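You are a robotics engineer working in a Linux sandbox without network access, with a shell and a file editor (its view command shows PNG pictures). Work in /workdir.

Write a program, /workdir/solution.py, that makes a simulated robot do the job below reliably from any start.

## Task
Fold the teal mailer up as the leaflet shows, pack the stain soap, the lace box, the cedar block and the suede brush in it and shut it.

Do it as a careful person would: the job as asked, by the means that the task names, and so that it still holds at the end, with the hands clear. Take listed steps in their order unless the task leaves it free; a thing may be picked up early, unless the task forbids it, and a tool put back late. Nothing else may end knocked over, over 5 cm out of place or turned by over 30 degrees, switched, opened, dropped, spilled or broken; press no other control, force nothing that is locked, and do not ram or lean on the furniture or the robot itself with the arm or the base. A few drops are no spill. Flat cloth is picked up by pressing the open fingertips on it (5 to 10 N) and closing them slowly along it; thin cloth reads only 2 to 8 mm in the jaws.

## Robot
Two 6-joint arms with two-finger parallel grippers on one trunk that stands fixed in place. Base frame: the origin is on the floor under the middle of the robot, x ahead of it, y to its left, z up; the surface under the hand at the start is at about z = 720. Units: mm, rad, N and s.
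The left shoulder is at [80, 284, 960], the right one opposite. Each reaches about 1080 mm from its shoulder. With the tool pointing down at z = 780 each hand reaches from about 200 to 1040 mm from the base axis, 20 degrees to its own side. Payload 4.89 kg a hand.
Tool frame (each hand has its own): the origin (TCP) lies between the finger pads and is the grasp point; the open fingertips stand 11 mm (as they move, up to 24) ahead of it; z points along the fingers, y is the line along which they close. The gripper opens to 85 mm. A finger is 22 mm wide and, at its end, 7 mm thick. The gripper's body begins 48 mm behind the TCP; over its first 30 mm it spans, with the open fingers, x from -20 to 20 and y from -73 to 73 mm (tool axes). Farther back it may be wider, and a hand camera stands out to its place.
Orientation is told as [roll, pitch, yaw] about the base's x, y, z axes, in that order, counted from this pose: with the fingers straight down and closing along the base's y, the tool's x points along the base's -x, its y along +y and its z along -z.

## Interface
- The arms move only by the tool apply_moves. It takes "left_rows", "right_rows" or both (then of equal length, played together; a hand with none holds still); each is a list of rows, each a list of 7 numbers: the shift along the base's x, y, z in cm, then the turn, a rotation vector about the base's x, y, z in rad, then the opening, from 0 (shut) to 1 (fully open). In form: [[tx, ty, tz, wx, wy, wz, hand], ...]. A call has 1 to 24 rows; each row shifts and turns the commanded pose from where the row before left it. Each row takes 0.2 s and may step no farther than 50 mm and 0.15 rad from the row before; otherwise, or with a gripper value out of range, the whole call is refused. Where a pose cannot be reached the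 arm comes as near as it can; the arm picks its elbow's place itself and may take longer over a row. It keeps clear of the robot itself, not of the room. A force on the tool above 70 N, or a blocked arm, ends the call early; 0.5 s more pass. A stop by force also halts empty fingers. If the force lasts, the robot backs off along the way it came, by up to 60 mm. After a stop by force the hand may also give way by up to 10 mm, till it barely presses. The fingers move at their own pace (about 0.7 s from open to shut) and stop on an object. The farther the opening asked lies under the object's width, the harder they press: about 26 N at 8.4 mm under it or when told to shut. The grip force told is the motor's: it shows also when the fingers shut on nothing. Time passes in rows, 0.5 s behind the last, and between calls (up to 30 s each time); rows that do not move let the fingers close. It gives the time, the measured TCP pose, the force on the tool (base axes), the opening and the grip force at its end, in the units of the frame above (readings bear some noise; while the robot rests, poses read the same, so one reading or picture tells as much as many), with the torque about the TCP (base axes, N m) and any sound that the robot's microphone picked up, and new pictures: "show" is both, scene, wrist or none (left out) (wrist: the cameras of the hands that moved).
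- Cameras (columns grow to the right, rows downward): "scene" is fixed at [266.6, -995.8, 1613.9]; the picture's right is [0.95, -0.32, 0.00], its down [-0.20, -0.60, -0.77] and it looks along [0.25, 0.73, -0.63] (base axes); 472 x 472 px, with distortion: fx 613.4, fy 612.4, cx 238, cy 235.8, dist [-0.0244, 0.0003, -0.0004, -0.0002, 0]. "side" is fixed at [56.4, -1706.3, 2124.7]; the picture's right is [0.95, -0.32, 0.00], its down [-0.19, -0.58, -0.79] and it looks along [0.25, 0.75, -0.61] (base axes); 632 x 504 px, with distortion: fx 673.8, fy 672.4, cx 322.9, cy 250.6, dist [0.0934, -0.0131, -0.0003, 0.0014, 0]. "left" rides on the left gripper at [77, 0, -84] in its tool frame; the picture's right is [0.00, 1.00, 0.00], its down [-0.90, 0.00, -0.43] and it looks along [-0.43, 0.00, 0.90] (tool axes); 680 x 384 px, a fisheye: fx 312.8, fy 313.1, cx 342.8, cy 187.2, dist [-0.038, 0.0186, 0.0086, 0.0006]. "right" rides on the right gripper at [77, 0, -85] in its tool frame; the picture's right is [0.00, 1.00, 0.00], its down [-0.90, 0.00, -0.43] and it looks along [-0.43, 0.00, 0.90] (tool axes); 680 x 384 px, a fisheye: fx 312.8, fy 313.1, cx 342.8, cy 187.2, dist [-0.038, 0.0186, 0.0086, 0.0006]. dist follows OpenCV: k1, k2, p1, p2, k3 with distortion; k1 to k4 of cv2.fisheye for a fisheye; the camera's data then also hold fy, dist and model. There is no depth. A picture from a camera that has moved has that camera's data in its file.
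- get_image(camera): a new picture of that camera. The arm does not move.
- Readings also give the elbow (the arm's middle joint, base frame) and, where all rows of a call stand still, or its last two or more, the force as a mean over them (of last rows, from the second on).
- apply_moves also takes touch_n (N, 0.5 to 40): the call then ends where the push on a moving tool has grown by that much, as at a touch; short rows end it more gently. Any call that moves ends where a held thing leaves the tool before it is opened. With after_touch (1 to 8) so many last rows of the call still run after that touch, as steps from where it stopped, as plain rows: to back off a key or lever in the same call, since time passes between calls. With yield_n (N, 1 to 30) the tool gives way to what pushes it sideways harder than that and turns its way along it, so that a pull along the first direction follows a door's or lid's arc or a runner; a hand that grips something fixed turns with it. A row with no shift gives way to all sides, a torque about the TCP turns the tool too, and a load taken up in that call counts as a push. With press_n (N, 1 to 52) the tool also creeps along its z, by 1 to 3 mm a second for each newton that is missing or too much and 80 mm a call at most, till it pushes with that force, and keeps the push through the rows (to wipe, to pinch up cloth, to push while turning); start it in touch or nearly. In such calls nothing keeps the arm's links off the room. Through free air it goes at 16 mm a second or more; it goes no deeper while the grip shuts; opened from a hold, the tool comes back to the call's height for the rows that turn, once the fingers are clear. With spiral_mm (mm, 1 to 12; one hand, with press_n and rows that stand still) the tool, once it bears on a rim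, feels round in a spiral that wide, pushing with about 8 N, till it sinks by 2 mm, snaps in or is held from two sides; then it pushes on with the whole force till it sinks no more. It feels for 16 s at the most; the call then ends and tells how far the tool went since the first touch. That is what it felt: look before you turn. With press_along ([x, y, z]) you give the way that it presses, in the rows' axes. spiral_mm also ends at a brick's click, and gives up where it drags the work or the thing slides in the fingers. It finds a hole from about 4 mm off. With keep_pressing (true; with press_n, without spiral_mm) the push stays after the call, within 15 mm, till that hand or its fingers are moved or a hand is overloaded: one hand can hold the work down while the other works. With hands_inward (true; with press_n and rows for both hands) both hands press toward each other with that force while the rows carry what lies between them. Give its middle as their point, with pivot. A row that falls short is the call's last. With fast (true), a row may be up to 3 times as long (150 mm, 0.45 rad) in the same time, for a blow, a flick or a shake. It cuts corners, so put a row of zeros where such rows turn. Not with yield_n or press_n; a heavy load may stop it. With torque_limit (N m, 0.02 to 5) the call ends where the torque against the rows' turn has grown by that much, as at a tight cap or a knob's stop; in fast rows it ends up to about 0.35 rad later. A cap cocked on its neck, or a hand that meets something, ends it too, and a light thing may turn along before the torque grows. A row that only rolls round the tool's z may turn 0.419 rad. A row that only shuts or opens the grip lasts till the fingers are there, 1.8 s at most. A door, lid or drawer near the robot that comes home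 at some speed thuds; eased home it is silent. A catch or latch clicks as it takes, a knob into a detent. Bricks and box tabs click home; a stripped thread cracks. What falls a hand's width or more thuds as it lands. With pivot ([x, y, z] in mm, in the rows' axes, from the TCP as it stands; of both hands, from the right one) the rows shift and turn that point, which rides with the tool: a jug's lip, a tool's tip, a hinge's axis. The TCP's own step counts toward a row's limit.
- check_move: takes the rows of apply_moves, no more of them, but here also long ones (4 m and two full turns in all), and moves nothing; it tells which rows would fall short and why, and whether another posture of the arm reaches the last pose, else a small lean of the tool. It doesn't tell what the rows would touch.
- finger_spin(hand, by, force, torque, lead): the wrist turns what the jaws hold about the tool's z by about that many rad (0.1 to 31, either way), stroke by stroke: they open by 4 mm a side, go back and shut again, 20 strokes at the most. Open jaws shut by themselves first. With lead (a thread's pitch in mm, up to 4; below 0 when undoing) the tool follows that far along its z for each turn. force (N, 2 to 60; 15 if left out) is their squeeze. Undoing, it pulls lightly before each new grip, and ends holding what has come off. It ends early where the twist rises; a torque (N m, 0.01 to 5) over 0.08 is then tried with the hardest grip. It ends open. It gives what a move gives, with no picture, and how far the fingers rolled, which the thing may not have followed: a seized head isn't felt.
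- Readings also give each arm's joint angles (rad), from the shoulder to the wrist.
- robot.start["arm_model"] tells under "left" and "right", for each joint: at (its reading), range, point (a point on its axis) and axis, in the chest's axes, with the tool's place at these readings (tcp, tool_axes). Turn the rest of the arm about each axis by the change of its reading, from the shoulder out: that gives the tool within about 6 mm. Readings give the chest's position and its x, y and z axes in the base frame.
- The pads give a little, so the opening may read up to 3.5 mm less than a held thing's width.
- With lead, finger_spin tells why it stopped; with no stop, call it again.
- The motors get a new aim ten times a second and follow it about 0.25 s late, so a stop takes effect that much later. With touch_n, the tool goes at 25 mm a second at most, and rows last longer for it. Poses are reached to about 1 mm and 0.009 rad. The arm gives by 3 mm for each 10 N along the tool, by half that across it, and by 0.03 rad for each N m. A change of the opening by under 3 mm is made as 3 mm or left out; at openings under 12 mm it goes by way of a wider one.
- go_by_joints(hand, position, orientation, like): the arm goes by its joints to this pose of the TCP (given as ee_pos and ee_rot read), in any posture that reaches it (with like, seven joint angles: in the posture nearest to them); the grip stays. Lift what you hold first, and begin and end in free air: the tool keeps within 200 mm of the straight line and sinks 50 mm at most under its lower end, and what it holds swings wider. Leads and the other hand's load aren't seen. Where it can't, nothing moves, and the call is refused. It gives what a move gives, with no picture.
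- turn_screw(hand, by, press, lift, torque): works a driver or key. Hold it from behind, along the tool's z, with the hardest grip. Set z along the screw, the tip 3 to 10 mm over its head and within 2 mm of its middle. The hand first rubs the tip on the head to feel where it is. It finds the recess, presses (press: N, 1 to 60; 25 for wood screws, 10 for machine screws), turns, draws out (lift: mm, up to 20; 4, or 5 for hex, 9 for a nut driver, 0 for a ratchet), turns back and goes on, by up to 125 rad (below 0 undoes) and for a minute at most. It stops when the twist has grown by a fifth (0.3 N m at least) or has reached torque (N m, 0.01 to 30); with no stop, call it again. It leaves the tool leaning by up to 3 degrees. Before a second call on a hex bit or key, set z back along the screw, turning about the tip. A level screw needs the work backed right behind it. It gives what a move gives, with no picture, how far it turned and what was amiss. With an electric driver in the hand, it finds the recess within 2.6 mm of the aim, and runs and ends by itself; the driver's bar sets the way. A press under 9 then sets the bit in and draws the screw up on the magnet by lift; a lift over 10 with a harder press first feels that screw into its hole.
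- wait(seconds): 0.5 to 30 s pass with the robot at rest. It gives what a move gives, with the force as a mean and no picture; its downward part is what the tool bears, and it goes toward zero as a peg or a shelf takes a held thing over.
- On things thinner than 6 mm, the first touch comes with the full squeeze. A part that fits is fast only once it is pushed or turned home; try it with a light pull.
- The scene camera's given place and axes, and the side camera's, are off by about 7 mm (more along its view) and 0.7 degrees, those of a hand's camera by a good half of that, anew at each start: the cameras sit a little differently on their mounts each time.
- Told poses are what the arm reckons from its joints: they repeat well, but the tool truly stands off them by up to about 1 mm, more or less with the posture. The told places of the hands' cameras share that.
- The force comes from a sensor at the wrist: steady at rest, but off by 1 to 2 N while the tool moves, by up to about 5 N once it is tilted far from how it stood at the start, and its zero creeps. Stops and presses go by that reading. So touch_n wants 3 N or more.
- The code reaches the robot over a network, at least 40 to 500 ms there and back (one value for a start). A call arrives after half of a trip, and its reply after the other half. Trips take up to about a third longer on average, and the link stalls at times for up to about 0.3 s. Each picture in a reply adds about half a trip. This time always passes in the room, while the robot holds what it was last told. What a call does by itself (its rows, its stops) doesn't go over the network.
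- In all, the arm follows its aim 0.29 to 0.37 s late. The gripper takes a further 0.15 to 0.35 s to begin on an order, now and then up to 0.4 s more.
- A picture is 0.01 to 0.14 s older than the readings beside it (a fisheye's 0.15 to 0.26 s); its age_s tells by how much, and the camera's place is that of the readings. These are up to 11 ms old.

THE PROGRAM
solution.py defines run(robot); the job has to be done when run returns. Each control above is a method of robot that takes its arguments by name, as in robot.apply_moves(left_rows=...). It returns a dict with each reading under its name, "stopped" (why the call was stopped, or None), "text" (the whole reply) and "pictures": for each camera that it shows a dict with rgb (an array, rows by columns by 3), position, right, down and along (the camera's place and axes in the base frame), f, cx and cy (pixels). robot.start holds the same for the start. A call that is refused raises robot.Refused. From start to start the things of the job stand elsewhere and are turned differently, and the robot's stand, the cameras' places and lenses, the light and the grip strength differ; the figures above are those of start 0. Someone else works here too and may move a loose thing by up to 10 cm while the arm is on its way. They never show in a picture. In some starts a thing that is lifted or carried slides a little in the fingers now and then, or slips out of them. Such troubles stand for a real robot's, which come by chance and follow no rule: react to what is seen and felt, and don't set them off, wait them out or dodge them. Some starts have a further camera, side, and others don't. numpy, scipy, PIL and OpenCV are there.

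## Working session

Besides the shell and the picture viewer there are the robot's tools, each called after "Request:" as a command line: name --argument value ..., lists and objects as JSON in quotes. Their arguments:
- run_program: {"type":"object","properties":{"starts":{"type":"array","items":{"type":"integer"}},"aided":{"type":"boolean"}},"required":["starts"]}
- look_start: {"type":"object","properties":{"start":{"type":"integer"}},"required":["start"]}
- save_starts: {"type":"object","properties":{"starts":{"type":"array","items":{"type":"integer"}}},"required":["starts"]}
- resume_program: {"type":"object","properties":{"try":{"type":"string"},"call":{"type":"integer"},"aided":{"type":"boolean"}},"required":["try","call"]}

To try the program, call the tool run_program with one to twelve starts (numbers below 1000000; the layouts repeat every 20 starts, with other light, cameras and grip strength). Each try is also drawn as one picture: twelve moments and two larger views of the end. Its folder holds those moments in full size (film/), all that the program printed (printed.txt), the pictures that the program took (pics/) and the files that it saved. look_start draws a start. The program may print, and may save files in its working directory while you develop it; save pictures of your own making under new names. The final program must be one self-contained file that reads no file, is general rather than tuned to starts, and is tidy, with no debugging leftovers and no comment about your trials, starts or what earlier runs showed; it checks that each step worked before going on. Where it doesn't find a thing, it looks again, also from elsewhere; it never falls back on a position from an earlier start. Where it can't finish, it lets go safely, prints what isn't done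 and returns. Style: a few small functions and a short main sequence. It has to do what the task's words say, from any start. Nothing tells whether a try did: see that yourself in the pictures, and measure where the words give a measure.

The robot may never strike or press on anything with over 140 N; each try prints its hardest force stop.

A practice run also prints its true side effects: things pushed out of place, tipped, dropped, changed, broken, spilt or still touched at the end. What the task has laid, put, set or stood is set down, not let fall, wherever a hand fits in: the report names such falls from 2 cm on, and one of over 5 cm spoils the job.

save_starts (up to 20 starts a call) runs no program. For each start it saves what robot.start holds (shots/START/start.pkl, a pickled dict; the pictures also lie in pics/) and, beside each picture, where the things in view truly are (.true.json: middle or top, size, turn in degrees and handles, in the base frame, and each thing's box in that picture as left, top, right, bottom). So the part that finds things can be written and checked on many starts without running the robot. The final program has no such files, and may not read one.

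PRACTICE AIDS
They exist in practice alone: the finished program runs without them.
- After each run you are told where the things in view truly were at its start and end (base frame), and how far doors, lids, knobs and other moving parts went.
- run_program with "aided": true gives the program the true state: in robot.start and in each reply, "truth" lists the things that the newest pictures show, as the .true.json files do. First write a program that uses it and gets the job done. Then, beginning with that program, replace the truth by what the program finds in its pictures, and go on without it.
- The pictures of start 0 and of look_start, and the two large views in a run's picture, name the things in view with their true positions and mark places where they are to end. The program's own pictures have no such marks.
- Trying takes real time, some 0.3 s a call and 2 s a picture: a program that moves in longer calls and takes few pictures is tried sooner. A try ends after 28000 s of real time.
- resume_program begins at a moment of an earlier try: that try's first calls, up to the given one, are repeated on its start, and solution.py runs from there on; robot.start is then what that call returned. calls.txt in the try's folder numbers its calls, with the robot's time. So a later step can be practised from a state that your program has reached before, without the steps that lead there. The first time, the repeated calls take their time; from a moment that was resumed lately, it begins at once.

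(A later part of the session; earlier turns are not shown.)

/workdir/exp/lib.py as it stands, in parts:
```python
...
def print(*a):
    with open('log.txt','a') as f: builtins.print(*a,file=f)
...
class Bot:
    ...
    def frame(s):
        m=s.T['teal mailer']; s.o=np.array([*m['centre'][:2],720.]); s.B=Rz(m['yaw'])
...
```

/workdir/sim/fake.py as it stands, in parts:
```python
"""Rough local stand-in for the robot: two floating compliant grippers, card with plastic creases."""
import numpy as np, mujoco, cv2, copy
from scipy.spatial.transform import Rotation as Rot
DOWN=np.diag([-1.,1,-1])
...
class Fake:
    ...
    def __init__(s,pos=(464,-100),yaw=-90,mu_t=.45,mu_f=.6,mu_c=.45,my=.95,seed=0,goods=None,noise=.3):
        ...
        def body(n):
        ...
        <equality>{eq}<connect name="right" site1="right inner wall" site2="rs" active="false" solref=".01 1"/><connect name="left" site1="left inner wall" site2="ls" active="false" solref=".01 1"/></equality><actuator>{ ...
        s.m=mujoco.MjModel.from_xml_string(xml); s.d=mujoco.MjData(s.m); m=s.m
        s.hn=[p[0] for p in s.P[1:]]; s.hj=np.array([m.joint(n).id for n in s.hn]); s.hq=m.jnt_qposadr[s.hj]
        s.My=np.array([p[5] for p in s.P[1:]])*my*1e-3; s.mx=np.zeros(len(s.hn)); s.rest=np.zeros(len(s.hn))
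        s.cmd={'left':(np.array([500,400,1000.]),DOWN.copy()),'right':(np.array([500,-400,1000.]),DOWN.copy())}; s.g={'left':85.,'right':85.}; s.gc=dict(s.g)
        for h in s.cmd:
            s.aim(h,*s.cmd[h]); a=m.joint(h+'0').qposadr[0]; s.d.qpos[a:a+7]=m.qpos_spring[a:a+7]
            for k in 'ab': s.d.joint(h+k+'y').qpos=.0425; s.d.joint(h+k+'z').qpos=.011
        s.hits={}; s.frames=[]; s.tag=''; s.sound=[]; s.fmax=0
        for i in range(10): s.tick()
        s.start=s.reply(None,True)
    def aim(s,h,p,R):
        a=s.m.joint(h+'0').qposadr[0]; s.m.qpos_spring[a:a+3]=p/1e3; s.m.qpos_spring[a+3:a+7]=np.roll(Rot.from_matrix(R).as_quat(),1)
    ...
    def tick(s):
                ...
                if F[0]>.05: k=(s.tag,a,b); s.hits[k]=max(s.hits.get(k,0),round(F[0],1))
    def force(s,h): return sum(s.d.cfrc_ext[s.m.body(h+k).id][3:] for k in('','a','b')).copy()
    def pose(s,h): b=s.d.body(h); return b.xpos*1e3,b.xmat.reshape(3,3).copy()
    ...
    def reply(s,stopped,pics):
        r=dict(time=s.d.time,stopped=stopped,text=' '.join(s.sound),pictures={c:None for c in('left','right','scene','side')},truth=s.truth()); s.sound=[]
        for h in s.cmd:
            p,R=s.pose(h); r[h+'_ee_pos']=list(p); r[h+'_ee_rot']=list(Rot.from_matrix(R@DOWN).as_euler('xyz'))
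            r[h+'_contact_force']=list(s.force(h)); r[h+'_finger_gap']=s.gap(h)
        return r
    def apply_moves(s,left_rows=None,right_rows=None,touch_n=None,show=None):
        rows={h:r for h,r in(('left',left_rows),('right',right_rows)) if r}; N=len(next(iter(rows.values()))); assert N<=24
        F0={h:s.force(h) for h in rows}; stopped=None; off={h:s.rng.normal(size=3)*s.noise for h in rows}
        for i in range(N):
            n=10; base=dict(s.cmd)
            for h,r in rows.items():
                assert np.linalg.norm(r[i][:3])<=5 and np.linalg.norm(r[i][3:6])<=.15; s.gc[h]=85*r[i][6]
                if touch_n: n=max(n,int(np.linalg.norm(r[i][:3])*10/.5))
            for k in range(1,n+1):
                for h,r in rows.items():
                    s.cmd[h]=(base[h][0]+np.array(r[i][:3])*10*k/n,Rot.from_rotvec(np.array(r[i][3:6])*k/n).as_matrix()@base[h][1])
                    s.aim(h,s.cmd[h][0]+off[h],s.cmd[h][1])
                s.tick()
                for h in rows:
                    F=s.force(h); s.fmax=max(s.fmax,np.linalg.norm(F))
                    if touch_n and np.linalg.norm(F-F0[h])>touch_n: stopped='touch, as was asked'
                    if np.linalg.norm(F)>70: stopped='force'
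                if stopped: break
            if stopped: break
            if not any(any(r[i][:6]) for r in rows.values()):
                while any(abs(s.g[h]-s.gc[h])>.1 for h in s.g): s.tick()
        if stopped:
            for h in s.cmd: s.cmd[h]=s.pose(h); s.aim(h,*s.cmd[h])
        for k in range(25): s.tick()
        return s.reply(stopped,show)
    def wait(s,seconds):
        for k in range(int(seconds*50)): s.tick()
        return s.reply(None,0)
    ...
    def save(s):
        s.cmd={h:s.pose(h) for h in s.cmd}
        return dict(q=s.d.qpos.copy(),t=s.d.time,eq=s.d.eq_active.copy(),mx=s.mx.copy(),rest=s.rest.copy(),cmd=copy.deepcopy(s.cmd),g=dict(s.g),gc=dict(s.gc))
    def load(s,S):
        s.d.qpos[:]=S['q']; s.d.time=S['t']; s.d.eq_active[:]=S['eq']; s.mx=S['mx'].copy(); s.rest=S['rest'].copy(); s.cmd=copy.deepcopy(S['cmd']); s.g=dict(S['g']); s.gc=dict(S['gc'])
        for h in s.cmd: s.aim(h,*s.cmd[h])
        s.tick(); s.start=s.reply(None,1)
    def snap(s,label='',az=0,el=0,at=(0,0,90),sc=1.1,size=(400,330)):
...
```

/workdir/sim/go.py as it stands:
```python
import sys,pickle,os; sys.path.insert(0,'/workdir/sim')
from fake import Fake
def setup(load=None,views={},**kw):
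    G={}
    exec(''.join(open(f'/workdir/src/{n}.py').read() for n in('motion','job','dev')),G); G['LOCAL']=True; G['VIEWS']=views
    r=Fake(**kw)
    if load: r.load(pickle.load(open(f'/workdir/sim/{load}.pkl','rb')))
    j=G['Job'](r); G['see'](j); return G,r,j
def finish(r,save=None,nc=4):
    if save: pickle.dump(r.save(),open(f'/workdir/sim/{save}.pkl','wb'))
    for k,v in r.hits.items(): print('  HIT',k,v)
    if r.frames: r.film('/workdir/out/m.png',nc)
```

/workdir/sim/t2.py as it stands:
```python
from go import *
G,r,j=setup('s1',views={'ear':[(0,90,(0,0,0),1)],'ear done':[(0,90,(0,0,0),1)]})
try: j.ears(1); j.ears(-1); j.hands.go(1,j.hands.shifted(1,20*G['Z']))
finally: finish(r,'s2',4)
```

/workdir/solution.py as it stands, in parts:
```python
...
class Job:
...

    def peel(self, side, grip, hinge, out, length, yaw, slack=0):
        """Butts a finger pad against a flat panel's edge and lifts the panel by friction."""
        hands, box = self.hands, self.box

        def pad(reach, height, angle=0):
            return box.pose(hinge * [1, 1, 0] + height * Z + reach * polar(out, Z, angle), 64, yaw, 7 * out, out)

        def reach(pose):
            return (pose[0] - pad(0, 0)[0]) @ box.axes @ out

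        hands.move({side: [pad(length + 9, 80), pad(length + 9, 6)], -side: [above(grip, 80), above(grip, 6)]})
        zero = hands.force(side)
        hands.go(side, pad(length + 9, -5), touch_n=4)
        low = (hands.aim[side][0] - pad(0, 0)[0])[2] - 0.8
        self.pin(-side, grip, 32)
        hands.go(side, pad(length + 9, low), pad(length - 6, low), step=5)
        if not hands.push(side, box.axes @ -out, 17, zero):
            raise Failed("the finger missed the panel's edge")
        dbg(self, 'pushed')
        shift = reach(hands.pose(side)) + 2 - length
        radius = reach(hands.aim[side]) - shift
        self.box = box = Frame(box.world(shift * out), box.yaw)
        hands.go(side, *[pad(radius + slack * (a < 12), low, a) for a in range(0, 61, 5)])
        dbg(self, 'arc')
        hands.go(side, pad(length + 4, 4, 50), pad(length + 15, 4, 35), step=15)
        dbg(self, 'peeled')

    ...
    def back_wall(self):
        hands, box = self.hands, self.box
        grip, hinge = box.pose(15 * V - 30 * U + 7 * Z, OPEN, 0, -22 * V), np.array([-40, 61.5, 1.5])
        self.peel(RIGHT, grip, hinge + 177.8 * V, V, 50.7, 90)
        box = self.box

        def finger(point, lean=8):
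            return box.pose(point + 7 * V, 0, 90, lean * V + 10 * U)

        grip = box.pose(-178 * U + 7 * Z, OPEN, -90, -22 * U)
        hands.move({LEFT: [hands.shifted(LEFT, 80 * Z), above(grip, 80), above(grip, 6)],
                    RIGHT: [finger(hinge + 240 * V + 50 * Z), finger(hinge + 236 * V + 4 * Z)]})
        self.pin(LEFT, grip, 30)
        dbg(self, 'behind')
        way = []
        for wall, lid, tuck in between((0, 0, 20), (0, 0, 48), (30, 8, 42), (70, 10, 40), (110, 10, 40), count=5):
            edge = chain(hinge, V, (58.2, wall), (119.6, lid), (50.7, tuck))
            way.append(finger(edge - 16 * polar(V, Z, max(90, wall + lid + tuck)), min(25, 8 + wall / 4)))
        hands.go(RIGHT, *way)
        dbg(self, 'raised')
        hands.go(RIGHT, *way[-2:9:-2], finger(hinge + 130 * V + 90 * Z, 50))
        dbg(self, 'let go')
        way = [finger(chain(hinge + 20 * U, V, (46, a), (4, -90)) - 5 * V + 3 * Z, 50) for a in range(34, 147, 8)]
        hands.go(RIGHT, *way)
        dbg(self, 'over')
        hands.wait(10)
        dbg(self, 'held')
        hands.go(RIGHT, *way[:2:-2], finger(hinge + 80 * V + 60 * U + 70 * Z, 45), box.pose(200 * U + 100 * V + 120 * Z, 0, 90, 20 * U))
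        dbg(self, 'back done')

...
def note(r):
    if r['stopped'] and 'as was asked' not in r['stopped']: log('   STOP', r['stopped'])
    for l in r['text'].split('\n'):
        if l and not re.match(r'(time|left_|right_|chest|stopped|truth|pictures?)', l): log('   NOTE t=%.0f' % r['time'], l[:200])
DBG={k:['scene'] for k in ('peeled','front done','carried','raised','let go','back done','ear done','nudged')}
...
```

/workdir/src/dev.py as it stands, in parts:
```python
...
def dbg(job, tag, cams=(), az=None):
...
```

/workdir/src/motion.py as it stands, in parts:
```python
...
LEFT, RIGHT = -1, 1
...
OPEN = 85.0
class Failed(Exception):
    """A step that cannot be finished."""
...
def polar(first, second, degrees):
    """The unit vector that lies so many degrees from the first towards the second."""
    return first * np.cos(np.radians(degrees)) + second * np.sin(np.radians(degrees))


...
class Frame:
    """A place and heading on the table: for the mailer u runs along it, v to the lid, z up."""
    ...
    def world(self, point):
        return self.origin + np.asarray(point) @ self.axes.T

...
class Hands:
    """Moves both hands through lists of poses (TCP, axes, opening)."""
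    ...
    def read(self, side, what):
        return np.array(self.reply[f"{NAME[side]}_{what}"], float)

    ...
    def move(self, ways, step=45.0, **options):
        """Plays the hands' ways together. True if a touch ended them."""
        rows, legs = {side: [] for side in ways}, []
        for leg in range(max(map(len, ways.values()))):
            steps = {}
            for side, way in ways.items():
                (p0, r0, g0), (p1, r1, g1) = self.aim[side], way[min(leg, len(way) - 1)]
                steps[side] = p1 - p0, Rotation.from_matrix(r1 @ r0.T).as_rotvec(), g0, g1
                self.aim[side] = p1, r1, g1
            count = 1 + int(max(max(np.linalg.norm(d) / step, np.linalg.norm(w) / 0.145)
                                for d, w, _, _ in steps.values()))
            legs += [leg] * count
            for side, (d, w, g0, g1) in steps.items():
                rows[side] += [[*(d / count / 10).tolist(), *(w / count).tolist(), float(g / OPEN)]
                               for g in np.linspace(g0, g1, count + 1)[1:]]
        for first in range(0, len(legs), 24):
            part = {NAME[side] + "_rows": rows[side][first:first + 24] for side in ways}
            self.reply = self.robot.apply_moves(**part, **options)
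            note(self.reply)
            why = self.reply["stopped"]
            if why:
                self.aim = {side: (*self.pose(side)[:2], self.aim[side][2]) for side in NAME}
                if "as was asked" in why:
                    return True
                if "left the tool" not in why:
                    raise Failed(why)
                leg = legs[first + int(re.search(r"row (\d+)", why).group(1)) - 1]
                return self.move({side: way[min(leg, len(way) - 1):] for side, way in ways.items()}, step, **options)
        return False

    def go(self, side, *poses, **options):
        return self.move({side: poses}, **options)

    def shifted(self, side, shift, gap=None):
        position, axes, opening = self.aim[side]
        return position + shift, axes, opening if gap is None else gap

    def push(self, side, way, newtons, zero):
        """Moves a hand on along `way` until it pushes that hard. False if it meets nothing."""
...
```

View /workdir/runs/015_start7/film.png

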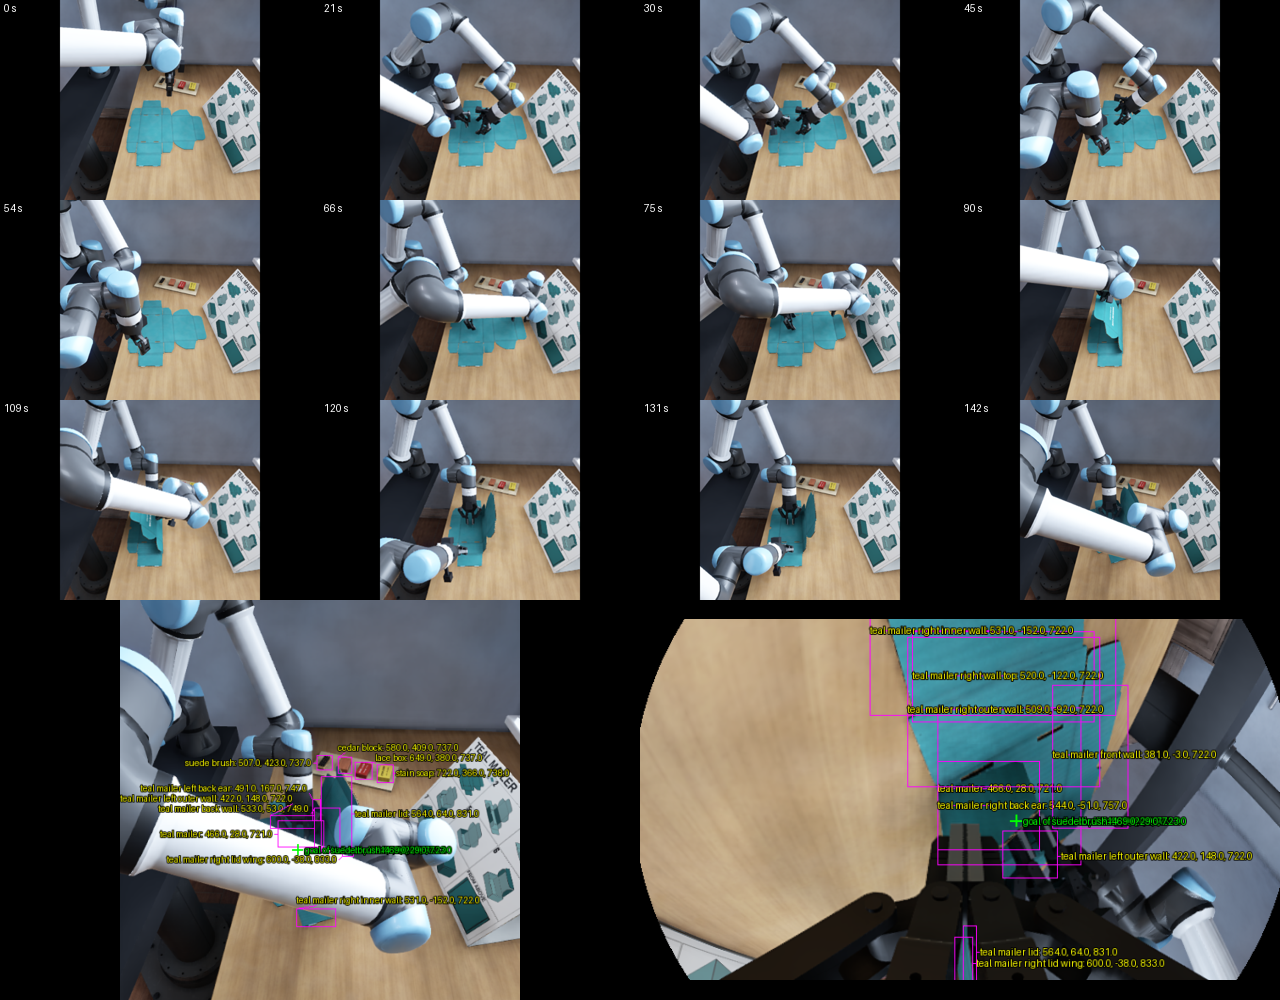

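```bash
cd /workdir; sed -i "s/if l and not re.match(r'(time/if l and 'joints allow' not in l and not re.match(r'(time/" src/dev.py; cat tools/overview.py | head -40; python3 - <<'E'
import pickle,numpy as np
np.set_printoptions(precision=2,suppress=True,linewidth=200)
s=pickle.load(open('shots/7/start.pkl','rb'))
print(s['arm_model']['right']); print(s['chest position'],s['right_joint angles'])
E
cat runs/013_start7/log.txt | head -12
```

```text
import json,glob,pickle,numpy as np
from PIL import Image
for s in range(20):
    d=pickle.load(open(f'shots/{s}/start.pkl','rb'))
    T={}
    for f in glob.glob(f'shots/{s}/pics/*.true.json'):
        for t in json.load(open(f))['things']: T[t['name']]=t
    print('==',s,list(d['pictures']),'L',d['left_ee_pos'],d['left_ee_rot'],'R',d['right_ee_pos'],d['right_ee_rot'],'scene',d['pictures']['scene']['position'])
    for n,t in T.items():
        if 'size' in t: print('   ',n,t.get('centre',t.get('top')),t['size'],t['yaw'],t.get('foot_top_z'))
for cam,nc in (('scene',4),('right',3),('left',3)):
    ims=[Image.fromarray(pickle.load(open(f'shots/{s}/start.pkl','rb'))['pictures'][cam]['rgb']) for s in range(20)]
    w=max(i.width for i in ims);h=max(i.height for i in ims)
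    for part in range(2):
        sub=ims[part*12:(part+1)*12]
        M=Image.new('RGB',(w*nc,h*((len(sub)+nc-1)//nc)))
        for i,im in enumerate(sub): M.paste(im,(w*(i%nc),h*(i//nc)))
        M.save(f'out/all_{cam}_{part}.png')
{'at': [0.49114, 0.38258, 0.0, 1.4303, 1.81392, 1.57097, 0.49096], 'range': [[-2.96706, 2.96706], [-1.65806, 1.95477], [0.0, 0.0], [0.03491, 2.86234], [-1.15192, 4.76475], [-2.96706, 2.96706], [-3.05433, 3.05433]], 'point': [[60.0, -420.0, 0.0], [-5.1, -298.3, 0.0], [-5.1, -298.3, 0.0], [196.6, -339.0, 394.3], [532.2, -159.5, 300.2], [472.3, -47.5, 300.2], [560.6, -0.3, 200.3]], 'axis': [[0.0, 0.0, 1.0], [-0.4716, 0.8818, 0.0], [0.0, 0.0, 0.0], [-0.4716, 0.8818, 0.0], [0.4716, -0.8818, 0.0], [-0.8818, -0.4716, -0.0009], [0.0009, 0.0002, -1.0]], 'slides': [False, False, False, False, False, False, False], 'tcp': [560.7, -0.3, 58.3], 'tool_axes': [[-1.0, -0.0001, -0.0009], [-0.0001, 1.0, 0.0002], [0.0009, 0.0002, -1.0]]}
[0.1, 0.1, 960.1] [0.49, 0.382, 0.0, 1.431, 1.813, 1.571, 0.49]
pushed     t=19 |l [ 1 32  9] F[ 0.1  3.6 24.4] g85 |r [ 31 -79   4] F[  3.  -16.5   3.2] g66 
arc        t=23 |l [ 1 33  9] F[ 0.8  5.2 24.2] g85 |r [ 30 -51  51] F[ 0.2 -0.2 -0.6] g63 
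peeled     t=25 |l [ 1 33  9] F[ 0.5  5.2 24.3] g85 |r [ 30 -89  50] F[ 0.4 -0.1 -0.3] g63 
over       t=32 |l [ 1 32  9] F[ 0.4  4.7 24.1] g85 |r [ 30 -35  32] F[-0.5 -1.4  0.1] g0 
held       t=43 |l [ 1 32  9] F[ 0.6  4.4 24.1] g85 |r [ 30 -35  32] F[-0.1 -0.9 -0.3] g0 
front done t=45 |l [ 1 32  9] F[ 0.1  4.4 24.1] g85 |r [ 30 -99  92] F[-0.1 -0.7 -0.4] g0 |box [0.4 7. ] 1.0 tilt 0 FW=19
slid       t=60 |l [-215  -31  190] F[ 0.6  0.5 -0.2] g85 |r [163  -3 190] F[ 0.3  0.3 -0.3] g85 
pushed     t=76 |l [-29  15   6] F[-4.9 -3.8 32.3] g85 |r [-40 257   6] F[-1.5 16.7 -0.1] g66 
arc        t=80 |l [-29  14   6] F[-2.1 -4.9 31.6] g85 |r [-40 223  47] F[-0.1 -0.2 -0.1] g64 
peeled     t=82 |l [-29  14   6] F[-1.9 -5.4 32.2] g85 |r [-40 260  46] F[-0.9 -0.   0.2] g64 
behind     t=90 |l [-178    0    6] F[-0.4 -4.3 30.3] g85 |r [-40 304  12] F[-0.8 -0.3  0.8] g0 
raised     t=95 |l [-178    0    6] F[-0.8 -3.9 30. ] g85 |r [-40 -45 173] F[-0.9  1.1  2.7] g0 |box [ 0.9 -1.1] 0.0 tilt 0 BW=111 LID=10 TF=32
```

```bash
cd /workdir; cat > tools/layouts.py <<'E'
import json,glob,pickle,numpy as np
def things(s):
    T={}
    for f in glob.glob(f'/workdir/shots/{s}/pics/*.true.json'):
        for t in json.load(open(f))['things']: T[t['name']]=t
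    return T
if __name__=='__main__':
  for s in range(20):
    T=things(s); g=lambda n:('%4d %4d %4d'%(*T[n]['centre'][:2],T[n]['yaw'])) if n in T else '      -       '
    print('%2d'%s,'box',g('teal mailer'),'| leaf',g('leaflet'),'| board',g('goods board'),'|',[ (n,T[n]['centre'][:2]) for n in T if 'cloth' in n or 'rag' in n or 'duster' in n])
  print(things(0).keys()); print(things(0).get('leaflet'))
E
python3 tools/layouts.py
```

```text
 0 box  518 -115 -133 | leaf  917 -106  -78 | board  559  173  -88 | []
 1 box  377 -123  -70 | leaf  809 -153  -92 | board  450  305   34 | []
 2 box  335 -191 -124 | leaf  758  -92 -103 | board       -        | []
 3 box  408  -33 -117 | leaf  793  -45  -91 | board  388  412   -5 | []
 4 box  430  -71  -84 | leaf       -        | board       -        | []
 5 box  391  -86  -97 | leaf       -        | board  624  312  132 | []
 6 box  641 -176  -93 | leaf       -        | board  643  269   16 | []
 7 box  464    8  -87 | leaf       -        | board  614  395   73 | []
 8 box  457 -100  -94 | leaf  877 -135  -82 | board  505  260  104 | []
 9 box  348 -114  -76 | leaf  757  -21  -82 | board  438  263 -108 | []
10 box  391  -76 -119 | leaf  789  -69  -88 | board  367  353   19 | []
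11 box  416  -31 -115 | leaf  800  -12  -85 | board  487  355   74 | []
12 box  397  -54 -118 | leaf  806  -69  -88 | board  516  299  -80 | []
13 box  578 -114 -118 | leaf  958  -92  -88 | board  638  305  -88 | []
14 box  484   30 -177 | leaf  852  -68  -89 | board  573  321  -71 | []
15 box  406 -113  147 | leaf  804 -110  -89 | board  489  203  119 | []
16 box  565   46  -81 | leaf       -        | board  703  349 -108 | []
17 box  501  -99 -118 | leaf       -        | board       -        | []
18 box  341 -113 -116 | leaf  789  -66  -90 | board  481  362  -63 | []
19 box  438 -106 -129 | leaf       -        | board  569  293  -18 | []
dict_keys(['teal mailer', 'stain soap', 'teal mailer inside', 'lace box', 'cedar block', 'suede brush', 'goods board', 'teal mailer back wall', 'teal mailer lid', 'teal mailer left lid wing', 'teal mailer left back ear', 'teal mailer tuck flap', 'teal mailer right lid wing', 'teal mailer left outer wall', 'teal mailer right back ear', 'leaflet'])
{'name': 'leaflet', 'centre': [917.0, -106.0, 853.0], 'size': [420.0, 193.0, 265.0], 'yaw': -78.0, 'tilt': 0, 'foot_top_z': [720.0, 985.0], 'box': [-13, 198, 222, 471]}
```

```bash
cd /workdir; cat > sim/arm.py <<'E'
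import pickle,numpy as np
from scipy.spatial.transform import Rotation as Rot
M=pickle.load(open('/workdir/shots/7/start.pkl','rb'))['arm_model']
def rod(a,t):
    K=np.array([[0,-a[2],a[1]],[a[2],0,-a[0]],[-a[1],a[0],0]]); return np.eye(3)+np.sin(t)*K+(1-np.cos(t))*K@K
class Arm:
    def __init__(s,h):
        m=M[h]; I=[0,1,3,4,5,6]; o=np.array([0,0,960.])
        s.q0=np.array(m['at'])[I]; s.lim=np.array(m['range'])[I]; s.P=np.array(m['point'])[I]+o; s.A=np.array(m['axis'])[I]; s.A/=np.linalg.norm(s.A,axis=1)[:,None]
        s.tcp=np.array(m['tcp'])+o; s.R=Rot.from_matrix(np.array(m['tool_axes']).T).as_matrix(); s.q=s.q0.copy()
    def fk(s,q):
        R=np.eye(3); t=np.zeros(3); P=[]; A=[]
        for p,a,d in zip(s.P,s.A,q-s.q0):
            P.append(R@p+t); A.append(R@a); r=rod(a,d); t=t+R@(p-r@p); R=R@r
        return R@s.tcp+t,R@s.R,np.array(P),np.array(A)
    def ik(s,p,R,n=12):
        for i in range(n):
            t,r,P,A=s.fk(s.q); e=np.r_[p-t,200*Rot.from_matrix(R@r.T).as_rotvec()]
            if np.linalg.norm(e)<.05: break
            J=np.r_[np.cross(A,t-P).T,200*A.T]; d=J.T@np.linalg.solve(J@J.T+25*np.eye(6),e)
            s.q=np.clip(s.q+d*min(1,.3/abs(d).max()),*s.lim.T)
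        s.pts=(t,r,P,A); return np.linalg.norm(e)
    def spheres(s):
        t,r,P,A=s.pts; w=t-242*r[:,2]; L=lambda a,b,n,rad:[(*(a+(b-a)*k),rad) for k in np.linspace(0,1,n)]
        return np.array(L(P[2],P[3],12,42)+L(P[3]-(P[4]-P[3])*.4,P[4],4,42)+L(P[4]-(w-P[4])*.5,w,4,42)+L(w-50*r[:,2],w+95*r[:,2],4,42))
E
python3 - <<'E'
s=open('/workdir/sim/fake.py').read()
s=s.replace("import numpy as np, mujoco, cv2, copy","import numpy as np, mujoco, cv2, copy\nfrom arm import Arm")
s=s.replace("        s.hits={}; s.frames=[]","        s.arm={h:Arm(h) for h in s.cmd}; s.foot=None; s.near={}\n        for h in s.cmd: s.arm[h].ik(*s.cmd[h],60)\n        s.hits={}; s.frames=[]")
s=s.replace("""            if stopped: break
            if not any(any(r[i][:6])""","""            s.check()
            if stopped: break
            if not any(any(r[i][:6])""")
s=s.replace("    def force(s,h):","""    def check(s):
        def low(k,v,lim):
            if v<lim: s.near[(s.tag,k)]=min(s.near.get((s.tag,k),1e9),round(float(v),1))
        S={}
        card=np.vstack([np.c_[(np.array(p[4])[:,None]*(1-k)+np.roll(p[4],1,0)[:,None]*k).reshape(-1,2)-p[2],np.zeros(len(p[4])*4)]@s.d.body(p[0]).xmat.reshape(3,3).T+s.d.body(p[0]).xpos*1e3 for p in s.P if 'lid' in p[0] or 'tuck' in p[0] for k in[np.arange(4)[:,None]/4]])
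        for h,a in s.arm.items():
            e=a.ik(*s.cmd[h]); low(h+' REACH',-e,-1); low(h+' elbow',np.degrees(a.q[2]),20); low(h+' j6',175-abs(np.degrees(a.q[5])),10); low(h+' j5',90-abs(np.degrees(a.q[4])-90),15)
            S[h]=q=a.spheres(); low(h+' arm-card',(np.linalg.norm(q[:,None,:3]-card,axis=2)-q[:,3:]).min(),15); low(h+' arm-table',(q[:,2]-720-q[:,3]).min(),20)
            p,R=s.cmd[h]; q=np.vstack([q,[[*(p+R@c),r] for c,r in(((0,0,10),14),((0,40,-65),30),((0,-40,-65),30),((82,0,-98),25),((0,0,-130),40))]])
            low(h+' trunk',min([1e3]+[np.hypot(max(0,x-170),max(0,z-800))-r for x,y,z,r in q]),15)
            if s.foot:
                d=np.c_[q[:,0]-s.foot,q[:,2]-720]; ax=np.array([np.sin(.576),np.cos(.576)]); low(h+' leaflet',(np.linalg.norm(d-np.clip(d@ax,0,316)[:,None]*ax,axis=1)-q[:,3]).min(),15)
        low('arm-arm',(np.linalg.norm(S['left'][:,None,:3]-S['right'][:,:3],axis=2)-84).min(),25)
    def force(s,h):""")
s=s.replace("""        for h in s.cmd: s.aim(h,*s.cmd[h])
        s.tick(); s.start""","""        for h in s.cmd: s.aim(h,*s.cmd[h]); s.arm[h].q=S['arm'][h].copy()
        s.foot=S['foot']; s.tick(); s.start""")
s=s.replace("return dict(q=s.d.qpos.copy(),","return dict(foot=s.foot,arm={h:a.q.copy() for h,a in s.arm.items()},q=s.d.qpos.copy(),")
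open('/workdir/sim/fake.py','w').write(s)
s=open('/workdir/sim/go.py').read()
s=s.replace("    if r.frames:","    for k,v in r.near.items(): print('  NEAR',k,v)\n    if r.frames:")
open('/workdir/sim/go.py','w').write(s)

s=open('/workdir/src/motion.py').read()
s=s.replace("""            why = self.reply["stopped"]
""","""            why = self.reply["stopped"]
            if not why and "out of reach" in self.reply["text"]:
                why = "out of reach"
""")
open('/workdir/src/motion.py','w').write(s)
E
cat > src/job.py <<'E'


def above(pose, height):
    return pose[0] + height * Z, pose[1], pose[2]


def chain(start, out, *links):
    """The end of a row of panels, each given as (length, fold angle), that lay flat along `out`."""
    angles = np.cumsum([angle for _, angle in links])
    return start + sum(length * polar(out, Z, angle) for (length, _), angle in zip(links, angles))


def between(*keys, count=6):
    """Evenly spread steps from each key to the next."""
    return np.vstack([keys[0]] + [np.linspace(a, b, count + 1)[1:] for a, b in zip(keys, keys[1:])])


class Job:
    def __init__(self, robot):
        self.hands = Hands(robot)
        self.box = None

    def square(self):
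        """The mailer's place with the heading that it has once it is set straight."""
        return Frame(self.box.origin, -90)

    def rest(self, side):
        """Where a hand waits, beside and above the mailer."""
        return self.square().pose(side * 230 * U - 20 * V + 170 * Z, OPEN, side * 70, side * 10 * U)

    def floor_grip(self, side):
        """A hold on the floor that leaves the other side free."""
        return self.square().pose(side * 30 * U - 3 * V + 8 * Z, 20, side * 90, side * 27 * U)

    def pin(self, side, pose, newtons):
        """Presses the mailer on the table with the fingertips."""
        hands = self.hands
        hands.go(side, above(pose, 6))
        zero = hands.force(side)
        hands.go(side, above(pose, -0.22 * newtons), step=6)
        if not hands.push(side, -Z, newtons, zero):
            raise Failed("no hold on the mailer")

    def peel(self, side, hinge, out, length, yaw, slack=0):
        """Butts a finger pad against a flat panel's edge and lifts the panel by friction."""
        hands, box = self.hands, self.box

        def pad(reach, height, angle=0):
            return box.pose(hinge * [1, 1, 0] + height * Z + reach * polar(out, Z, angle), 64, yaw, 7 * out, out)

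        def reach(pose):
            return (pose[0] - pad(0, 0)[0]) @ box.axes @ out

        hands.go(side, pad(length + 9, 80), pad(length + 9, 6))
        zero = hands.force(side)
        hands.go(side, pad(length + 9, -5), touch_n=4)
        low = (hands.aim[side][0] - pad(0, 0)[0])[2] - 0.8
        hands.go(side, pad(length + 9, low), pad(length - 3, low), step=5)
        if not hands.push(side, box.axes @ -out, 15, zero):
            raise Failed("the finger missed the panel's edge")
        dbg(self, 'pushed low %.1f' % low)
        shift = reach(hands.pose(side)) + 2 - length
        radius = reach(hands.aim[side]) - shift
        self.box = box = Frame(box.world(shift * out), box.yaw)
        hands.go(side, *[pad(radius + slack * (a < 12), low, a) for a in range(0, 57, 8)])
        dbg(self, 'arc')
        hands.go(side, pad(length + 4, 4, 48), pad(length + 15, 4, 35), step=15)
        dbg(self, 'peeled')

    def front_wall(self, side, yaw):
        hands, hinge = self.hands, np.array([side * 40, -61.5, 1.5])
        grip = self.floor_grip(-side)
        hands.move({-side: [above(grip, 120), above(grip, 6)], side: [self.box.pose(hinge - 35 * V + 120 * Z, 64, yaw)]})
        self.pin(-side, grip, 40)
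        self.peel(side, hinge, -V, 57.5, yaw)

        def finger(point):
            return self.box.pose(point - 7 * V, 0, yaw, -15 * V + side * 10 * U)

        hands.go(side, finger(hinge - 72 * V + 40 * Z), finger(hinge - 68 * V + 4 * Z), step=12)
        dbg(self, 'behind')
        hands.go(side, *[finger(chain(hinge, -V, (54, a)) - 15 * Z) for a in range(20, 81, 10)],
                 *[finger(chain(hinge, -V, (45, a), (3, -90))) for a in range(90, 141, 10)])
        dbg(self, 'over')
        hands.wait(10)
        dbg(self, 'held')
        hands.go(side, *[finger(chain(hinge, -V, (47, a), (3, -90))) for a in (120, 100, 80, 60)], finger(hinge - 30 * V + 90 * Z))
        dbg(self, 'front done')

    def carry(self, side, yaw, *frames):
        """Takes the mailer by its front wall and slides it through the frames."""
        def pinch(frame, gap):
            return frame.pose(-62 * V + 28 * Z, gap, yaw)

        self.hands.go(side, above(pinch(self.box, 50), 70), pinch(self.box, 50), pinch(self.box, 0), pinch(self.box, 0))
        dbg(self, 'pinched')
        self.hands.go(side, *[pinch(frame, 0) for frame in frames], step=20)
        self.box = frames[-1]
        self.hands.go(side, pinch(self.box, 40), pinch(self.box, 40), above(pinch(self.box, 40), 70))
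        dbg(self, 'carried')

    def back_wall(self):
        hands, box = self.hands, self.box
        grip, hinge = self.floor_grip(LEFT), np.array([0, 61.5, 1.5])
        hands.move({LEFT: [above(grip, 90), above(grip, 6)], RIGHT: [box.pose(100 * U + 240 * V + 120 * Z, 64, 90)]})
        self.pin(LEFT, grip, 40)
        self.peel(RIGHT, hinge + 177.8 * V, V, 50.7, 90)
        box = self.box

        def finger(point, lean=8):
            return box.pose(point + 7 * V, 0, 90, lean * V + 10 * U)

        grip = box.pose(-178 * U + 7 * Z, OPEN, -90, -22 * U)
        hands.move({LEFT: [hands.shifted(LEFT, 90 * Z), above(grip, 80), above(grip, 6)],
                    RIGHT: [finger(hinge + 240 * V + 50 * Z), finger(hinge + 236 * V + 5 * Z)]})
        self.pin(LEFT, grip, 35)
        dbg(self, 'behind')
        way = []
        for wall, lid, tuck in between((0, 0, 20), (0, 0, 48), (30, 8, 42), (70, 10, 40), (110, 10, 40), count=5):
            edge = chain(hinge, V, (58.2, wall), (119.6, lid), (50.7, tuck))
            way.append(finger(edge - 16 * polar(V, Z, max(90, wall + lid + tuck)), min(25, 8 + wall / 4)))
        hands.go(RIGHT, *way)
        dbg(self, 'raised')
        hands.go(RIGHT, *way[-2:9:-2], finger(hinge + 125 * V + 20 * U + 90 * Z, 45))
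        dbg(self, 'let go')
        way = [finger(chain(hinge + 20 * U, V, (46, a), (4, -90)) - 5 * V + 3 * Z, 50) for a in range(34, 147, 8)]
        hands.go(RIGHT, *way)
        dbg(self, 'over')
        hands.wait(10)
        dbg(self, 'held')
        hands.go(RIGHT, *way[:2:-2], finger(hinge + 80 * V + 60 * U + 70 * Z, 45), box.pose(200 * U + 100 * V + 120 * Z, 0, 90, 20 * U))
        dbg(self, 'back done')

    def ears(self, side):
        hands, box = self.hands, self.box
        out, grip = side * U, self.floor_grip(-side)
        hands.move({side: [hands.shifted(side, 80 * Z), box.pose(190 * out - 40 * V + 90 * Z, 0, side * 90, 40 * out)],
                    -side: [hands.shifted(-side, 90 * Z + box.axes @ -V * 15), above(grip, 90), above(grip, 6)]})
        self.pin(-side, grip, 20)
        for end in (-1, 1):
            hinge, inward = 95 * out + end * 65 * V, -end * V

            def finger(angle, radius=40):
                face = polar(out, inward, angle - 90)
                clear = 8 * abs(face @ U) + 7 * abs(face @ V) + 1
                height = 11 + 9 * np.sin(np.radians(angle))
                return box.pose(hinge + radius * polar(out, inward, angle) + clear * face + height * Z, 0, side * 90,
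                                40 * out + 28 * max(0, face @ inward) * inward)

            way = [finger(a) for a in range(-15, 166, 15)]
            hands.go(side, finger(20, 85), finger(-10, 85), *way)
            dbg(self, 'ear')
            hands.wait(2)
            hands.go(side, *way[-2:5:-2], finger(55, 60))
            dbg(self, 'ear done')
        self.nudge(side)

    def nudge(self, side):
        """Sets the front and back wall upright again after the ears have pressed them outwards."""
        def finger(u, v, z):
            return self.box.pose([side * u, v, z], 0, side * 90, side * 55 * U)

        self.hands.go(side, finger(165, 40, 60), finger(165, 130, 125), finger(118, 130, 125), finger(118, 66, 130),
                      finger(118, 66, 130), finger(118, 100, 130), finger(165, 100, 125))
        dbg(self, 'nudged')
        self.hands.go(side, finger(165, -105, 60), finger(80, -100, 42), finger(80, -70, 42),
                      finger(80, -70, 42), finger(80, -95, 42), finger(150, -95, 70))
        dbg(self, 'nudged')

    def side_wall(self, side):
        hands, box = self.hands, self.box
        out, grip = side * U, self.floor_grip(-side)
        base = 98.3 * out + 1.5 * Z
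        hands.move({side: [hands.shifted(side, 90 * Z), box.pose(200 * out + 100 * Z, 64, side * 45, 7 * out)],
                    -side: [hands.shifted(-side, 30 * Z), above(grip, 90), above(grip, 6)]})
        self.pin(-side, grip, 40)
        self.peel(side, base + 61.7 * out, out, 58, 0, 1.5)
        box = self.box

        def finger(point, gap, lean=8):
            return box.pose(point, gap, 0, lean * out, -out)

        hands.go(side, finger(base + 140 * out + 45 * Z, 0), finger(base + 133 * out + 3 * Z, 0))
        way = []
        for wall, top, gap in between((0, 20, 0), (0, 48, 0), (45, 50, 20), (90, 55, 55), count=5):
            edge = chain(base, out, (58.4, wall), (6.7, top / 2), (54.6, top / 2))
            way.append(finger(edge - 16 * polar(out, Z, max(90, wall + top)) + 8 * out, gap))
        hands.go(side, *way)
        dbg(self, 'raised')
        for keys in (((62, 95, 55), (53, 80, 55), (48, 64, 55)), ((48, 45, 52), (55, 28, 45)), ((65, 22, 35), (75, 18, 25)), ((85, 16, 15), (90, 16, 10), (95, 16, 0), (95, 16, 0))):
            hands.go(side, *[finger(u * out + z * Z, gap, 8 * (z > 40)) for u, z, gap in keys], step=8)
            dbg(self, 'roll')
        hands.go(side, finger(85 * out + 16 * Z, 20, 0), finger(85 * out + 16 * Z, 20, 0), finger(85 * out + 90 * Z, 20, 0))
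        dbg(self, 'side done')
E
cat > sim/t1.py <<'E'
from go import *
G,r,j=setup(views={k:[(90,0,(0,80,110),.85)] for k in('arc','over','front done','behind','raised','let go','back done')})
globals().update({k:G[k] for k in 'LEFT RIGHT Z U V Frame'.split()}); h=j.hands; r.foot=410+345
try:
    j.front_wall(1,90); h.move({RIGHT:[j.rest(RIGHT)],LEFT:[h.shifted(LEFT,90*Z)]}); j.carry(LEFT,-90,Frame([410,-80,720],-90)); j.back_wall(); h.go(LEFT,h.shifted(LEFT,20*Z))
finally: finish(r,'s1',5)
E
cd sim; python3 t1.py | cut -c1-170; python3 t2.py | cut -c1-10,75-200; python3 t2.py | grep -E "HIT|NEAR"
```

```text
ear       0. 0. 0.] g0 |box [-1.2  0.2] -0.2 tilt 0 
ear done  0. 0. 0.] g0 |box [-1.2  0.2] -0.2 tilt 0 
ear       0. 0.] g0 |box [-2.1  0. ] 0.0 tilt 0 
ear done  0. 0. 0.] g0 |box [-2.  0.] 0.0 tilt 0 
nudged    0. 0. 0.] g0 |box [-2.  0.] 0.0 tilt 0 
nudged    0. 0. 0.] g0 |box [-2.  0.] 0.0 tilt 0 
ear       19.3] g20 |box [-1.4  0.1] 0.1 tilt 0 
ear done  .6 19.3] g20 |box [-1.4  0.1] 0.1 tilt 0 
ear       19.3] g20 |box [-0.4 -0.1] -0.2 tilt 0 
ear done  .3 19.3] g20 |box [-0.4 -0.1] -0.2 tilt 0 
nudged    .2 19.3] g20 |box [-0.4 -0.1] -0.2 tilt 0 
nudged    .1 19.3] g20 |box [-0.5 -0.1] -0.2 tilt 0 Traceback (most recent call last):
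  File "/workdir/sim/t1.py", line 5, in <module>
    j.front_wall(1,90); h.move({RIGHT:[j.rest(RIGHT)],LEFT:[h.shifted(LEFT,90*Z)]}); j.carry(LEFT,-90,Frame([410,-80,720],-90)); j.back_wall(); h.go(LEFT,h.shifted(LEFT,20*Z))
    ~~~~~~~~~~~~^^^^^^
  File "<string>", line 194, in front_wall
  File "<string>", line 179, in peel
Failed: the finger missed the panel's edge
```

```bash
cd /workdir; python3 - <<'E'
s=open('src/job.py').read()
s=s.replace("""        hands.go(side, pad(length + 9, low), pad(length - 3, low), step=5)""","""        self.pin(-side, self.floor_grip(-side), 40)
        hands.go(side, pad(length + 9, low), pad(length - 3, low), step=5)""")
s=s.replace("        self.pin(-side, grip, 40)\n","").replace("        self.pin(LEFT, grip, 40)\n","")
open('src/job.py','w').write(s)
E
cd sim; python3 t1.py | cut -c1-190; python3 t2.py > /tmp/o; grep -v -E "HIT|NEAR" /tmp/o | sed 's/|l.*|box/|/' ;  grep -E "HIT|NEAR" /tmp/o
```

```text
pushed low -0.1 t=10 |l [-30  -3   8] F[ 1.5  0.7 41. ] g20 |r [ 40 -85   4] F[  1.7 -14.    1.3] g66 |box [-0.1  0.5] 0.2 tilt 0 
arc        t=12 |l [-30  -3   8] F[ 1.   2.1 40.9] g20 |r [ 40 -62  51] F[  0.7 -10.2   9.4] g66 |box [-0.2  0.8] 0.3 tilt 0 FW=54
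peeled     t=13 |l [-30  -3   8] F[ 0.8  1.7 40.9] g20 |r [ 40 -89  49] F[0. 0. 0.] g64 |box [-0.2  0.8] 0.3 tilt 0 FW=23
behind     t=16 |l [-30  -3   8] F[ 0.5  1.1 40.9] g20 |r [  40 -136    6] F[0. 0. 0.] g0 |box [-0.2  0.8] 0.3 tilt 0 FW=23
over       t=19 |l [-32   2   7] F[-6.3 32.  41.4] g19 |r [ 41 -43  43] F[  4.7 -36.5  36.5] g0 |box [-2.1  7.6] 4.3 tilt 0 FW=106
held       t=29 |l [-32   1   8] F[-4.9 25.  41.6] g20 |r [ 41 -41  36] F[  5.1 -24.9  12.7] g0 |box [-4.1  9.7] 7.8 tilt 0 FW=106
front done t=30 |l [-31  -1   8] F[-4.  10.9 40.8] g20 |r [ 40 -98  92] F[0. 0. 0.] g0 |box [-4.   9.5] 7.8 tilt 0 FW=60
pinched    t=34 |l [ -1 -60  31] F[-0.8  4.9 12.2] g3 |r [230 -20 171] F[0. 0. 0.] g85 |box [6.3 1.7] 0.1 tilt 0 FW=89
carried    t=36 |l [  0 -62  98] F[0. 0. 0.] g40 |r [250  34 171] F[0. 0. 0.] g85 |box [ 7.  15.8] -0.0 tilt 0 FW=60
  HIT ('behind', 'front wall', 'left bcoup') 35.7
  HIT ('over', 'front wall', 'left bcoup') 36.6
  HIT ('held', 'front wall', 'left bcoup') 26.5
ear        t=59 | [-0.1 -0. ] 0.0 tilt 0 FW=52 RFE=154
ear done   t=63 | [-0.1 -0.1] 0.0 tilt 0 FW=50 RFE=85
ear        t=67 | [-1.1 -0.3] 0.2 tilt 0 FW=50 RFE=102
ear done   t=71 | [-1.1 -0.2] 0.2 tilt 0 FW=50 RFE=85
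nudged     t=74 | [-1.1 -0.2] 0.2 tilt 0 FW=50 RFE=85
nudged     t=77 | [-10.1   5.5] -0.9 tilt 0 FW=51 RFE=85
ear        t=85 | [-8.4  5.8] -0.8 tilt 0 FW=47 LFE=166 RFE=85
ear done   t=89 | [-8.4  5.7] -0.8 tilt 0 FW=44 LFE=91 RFE=85
ear        t=93 | [-6.5  5.3] -1.1 tilt 0 FW=44 LFE=113 RFE=85
ear done   t=96 | [-6.6  5.3] -1.1 tilt 0 FW=44 LFE=91 RFE=84
nudged     t=100 | [-6.6  5.3] -1.1 tilt 0 FW=44 LFE=91 RFE=84
nudged     t=102 | [-6.6  5.3] -1.1 tilt 0 FW=61 LFE=91 RFE=84
  HIT ('', 'right front ear', 'right bfol') 5.3
  HIT ('ear done', 'right acoup', 'right front ear') 1.2
  HIT ('ear', 'right acoup', 'right front ear') 0.5
  HIT ('nudged', 'left front ear', 'left afol') 19.5
  HIT ('ear done', 'left bcoup', 'left front ear') 1.9
  HIT ('ear', 'left bcoup', 'left front ear') 0.5Traceback (most recent call last):
  File "/workdir/sim/t1.py", line 5, in <module>
    j.front_wall(1,90); h.move({RIGHT:[j.rest(RIGHT)],LEFT:[h.shifted(LEFT,90*Z)]}); j.carry(LEFT,-90,Frame([410,-80,720],-90)); j.back_wall(); h.go(LEFT,h.shifted(LEFT,20*Z))
                                                                                                                                 ~~~~~~~~~~~^^
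  File "<string>", line 225, in back_wall
  File "<string>", line 180, in peel
Failed: the finger missed the panel's edge
```

```bash
cd /workdir; python3 - <<'E'
s=open('src/job.py').read()
s=s.replace('''    def floor_grip(self, side):
        """A hold on the floor that leaves the other side free."""
        return self.square().pose(side * 30 * U - 3 * V + 8 * Z, 20, side * 90, side * 27 * U)''','''    def floor_grip(self, side, v=-3):
        """A hold on the floor that leaves the other side free."""
        return Frame(self.box.world(side * 30 * U + v * V), -90).pose(8 * Z, 20, side * 90, side * 27 * U)''')
s=s.replace("def peel(self, side, hinge,","def peel(self, side, grip, hinge,").replace("self.pin(-side, self.floor_grip(-side), 40)","self.pin(-side, grip, 40)")
s=s.replace("""        grip = self.floor_grip(-side)
        hands.move({-side: [above(grip, 120)""","""        grip = self.floor_grip(-side, 35)
        hands.move({-side: [above(grip, 120)""")
s=s.replace("self.peel(side, hinge,","self.peel(side, grip, hinge,").replace("self.peel(RIGHT, hinge","self.peel(RIGHT, grip, hinge").replace("self.peel(side, base","self.peel(side, grip, base")
open('src/job.py','w').write(s)
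E
cat > sim/r <<'E'
#!/bin/bash
cd /workdir/sim; python3 "$@" 2>&1 | grep -v -E '^\s+(File|~|\^)|Traceback' | if [ -z "$F" ]; then sed 's/|l.*|box/|/; s/ tilt 0//'; else sed 's/ tilt 0//'; fi | cut -c1-200
E
chmod +x sim/r; sim/r t1.py; sim/r t2.py
```

```text
pushed low -0.1 t=10 | [-0.   0.5] 0.2 
arc        t=12 | [-0.   0.8] 0.3 FW=54
peeled     t=13 | [-0.   0.8] 0.3 FW=23
behind     t=16 | [-0.   0.7] 0.4 FW=23
over       t=19 | [-0.   0.8] 0.4 FW=133
held       t=29 | [-0.   0.9] 0.4 FW=134
front done t=30 | [-0.  1.] 0.4 FW=77
pinched    t=34 | [0.4 0.3] -0.0 FW=90
carried    t=36 | [ 0.9 -0.5] -0.1 FW=77
pushed low -0.1 t=45 | [ 0.9 -1.1] -0.2 FW=76 TF=-1
arc        t=47 | [ 0.8 -1.2] -0.3 FW=76 TF=54
peeled     t=48 | [ 0.8 -1.2] -0.3 FW=76 TF=24
behind     t=53 | [ 0.8 -1.1] -0.3 FW=76 TF=23
raised     t=58 | [ 0.9 -2. ] -0.6 BW=91 FW=75 LID=34 TF=38
let go     t=61 | [ 1.2 -6.7] -1.9 tilt 1 FW=75 LIW=1 LOW=-3 LID=50 TF=20
   STOP force
  HIT ('raised', 'tuck flap', 'right afol') 4.0
  HIT ('raised', 'right acoup', 'tuck flap') 7.2
  HIT ('let go', 'right acoup', 'tuck flap') 60.4
  HIT ('let go', 'tuck flap', 'right afol') 0.8
  NEAR ('peeled', 'right leaflet') 8.9
    j.front_wall(1,90); h.move({RIGHT:[j.rest(RIGHT)],LEFT:[h.shifted(LEFT,90*Z)]}); j.carry(LEFT,-90,Frame([410,-80,720],-90)); j.back_wall(); h.go(LEFT,h.shifted(LEFT,20*Z))
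Failed: force
ear        t=71 | [-0.1 -0.1] 0.0 BW=26 FW=72 LID=19 RFE=157 TF=18
ear done   t=75 | [-0.1 -0.1] 0.0 BW=26 FW=71 LID=19 RFE=87 TF=18
ear        t=79 | [-18.3  -5.6] 2.7 BW=27 FW=70 LID=16 RFE=89 TF=18
ear done   t=82 | [-18.2  -5.5] 2.7 BW=27 FW=70 LID=16 RFE=87 TF=18
nudged     t=85 | [-18.1  -5.5] 2.7 BW=27 FW=69 LID=16 RFE=87 TF=17
nudged     t=88 | [-18.1  -5.4] 2.7 BW=27 FW=77 LID=16 RFE=87 TF=17
ear        t=97 | [-11.2  -5.6] 5.0 BW=27 FW=77 LFE=152 LID=15 RFE=86 TF=17
ear done   t=101 | [-11.4  -5.6] 5.0 BW=27 FW=74 LFE=83 LID=15 RFE=86 TF=17
ear        t=104 | [-10.8  -5.7] 4.8 BW=20 FW=82 LBE=124 LFE=114 LID=14 RFE=86 TF=17
ear done   t=108 | [-10.8  -5.7] 4.8 BW=9 FW=72 LBE=67 LFE=84 LID=14 RFE=86 TF=17
nudged     t=111 | [-10.9  -5.7] 4.8 BW=10 FW=72 LBE=67 LFE=84 LID=14 RFE=86 TF=17
nudged     t=114 | [-10.6  -2.3] 2.6 BW=12 FW=77 LBE=67 LFE=83 LID=14 RFE=86 TF=17
  HIT ('', 'tuck flap', 'right afol') 0.3
  HIT ('', 'right front ear', 'right bfol') 1.0
  HIT ('ear done', 'right acoup', 'right front ear') 0.5
  HIT ('ear', 'right acoup', 'right front ear') 0.4
  HIT ('nudged', 'left front ear', 'left afol') 30.2
  HIT ('ear done', 'left back ear', 'left bfol') 10.9
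  HIT ('ear done', 'left back ear', 'left afol') 5.8
  HIT ('ear done', 'left bcoup', 'left front ear') 13.9
  HIT ('ear', 'left bcoup', 'left front ear') 0.6
  HIT ('ear', 'left back ear', 'left afol') 2.7
  NEAR ('', 'right REACH') -135.4
  NEAR ('ear done', 'right trunk') -21.5
  NEAR ('ear', 'right trunk') -4.9
  NEAR ('nudged', 'right REACH') -120.7
  NEAR ('nudged', 'right trunk') 13.4
```

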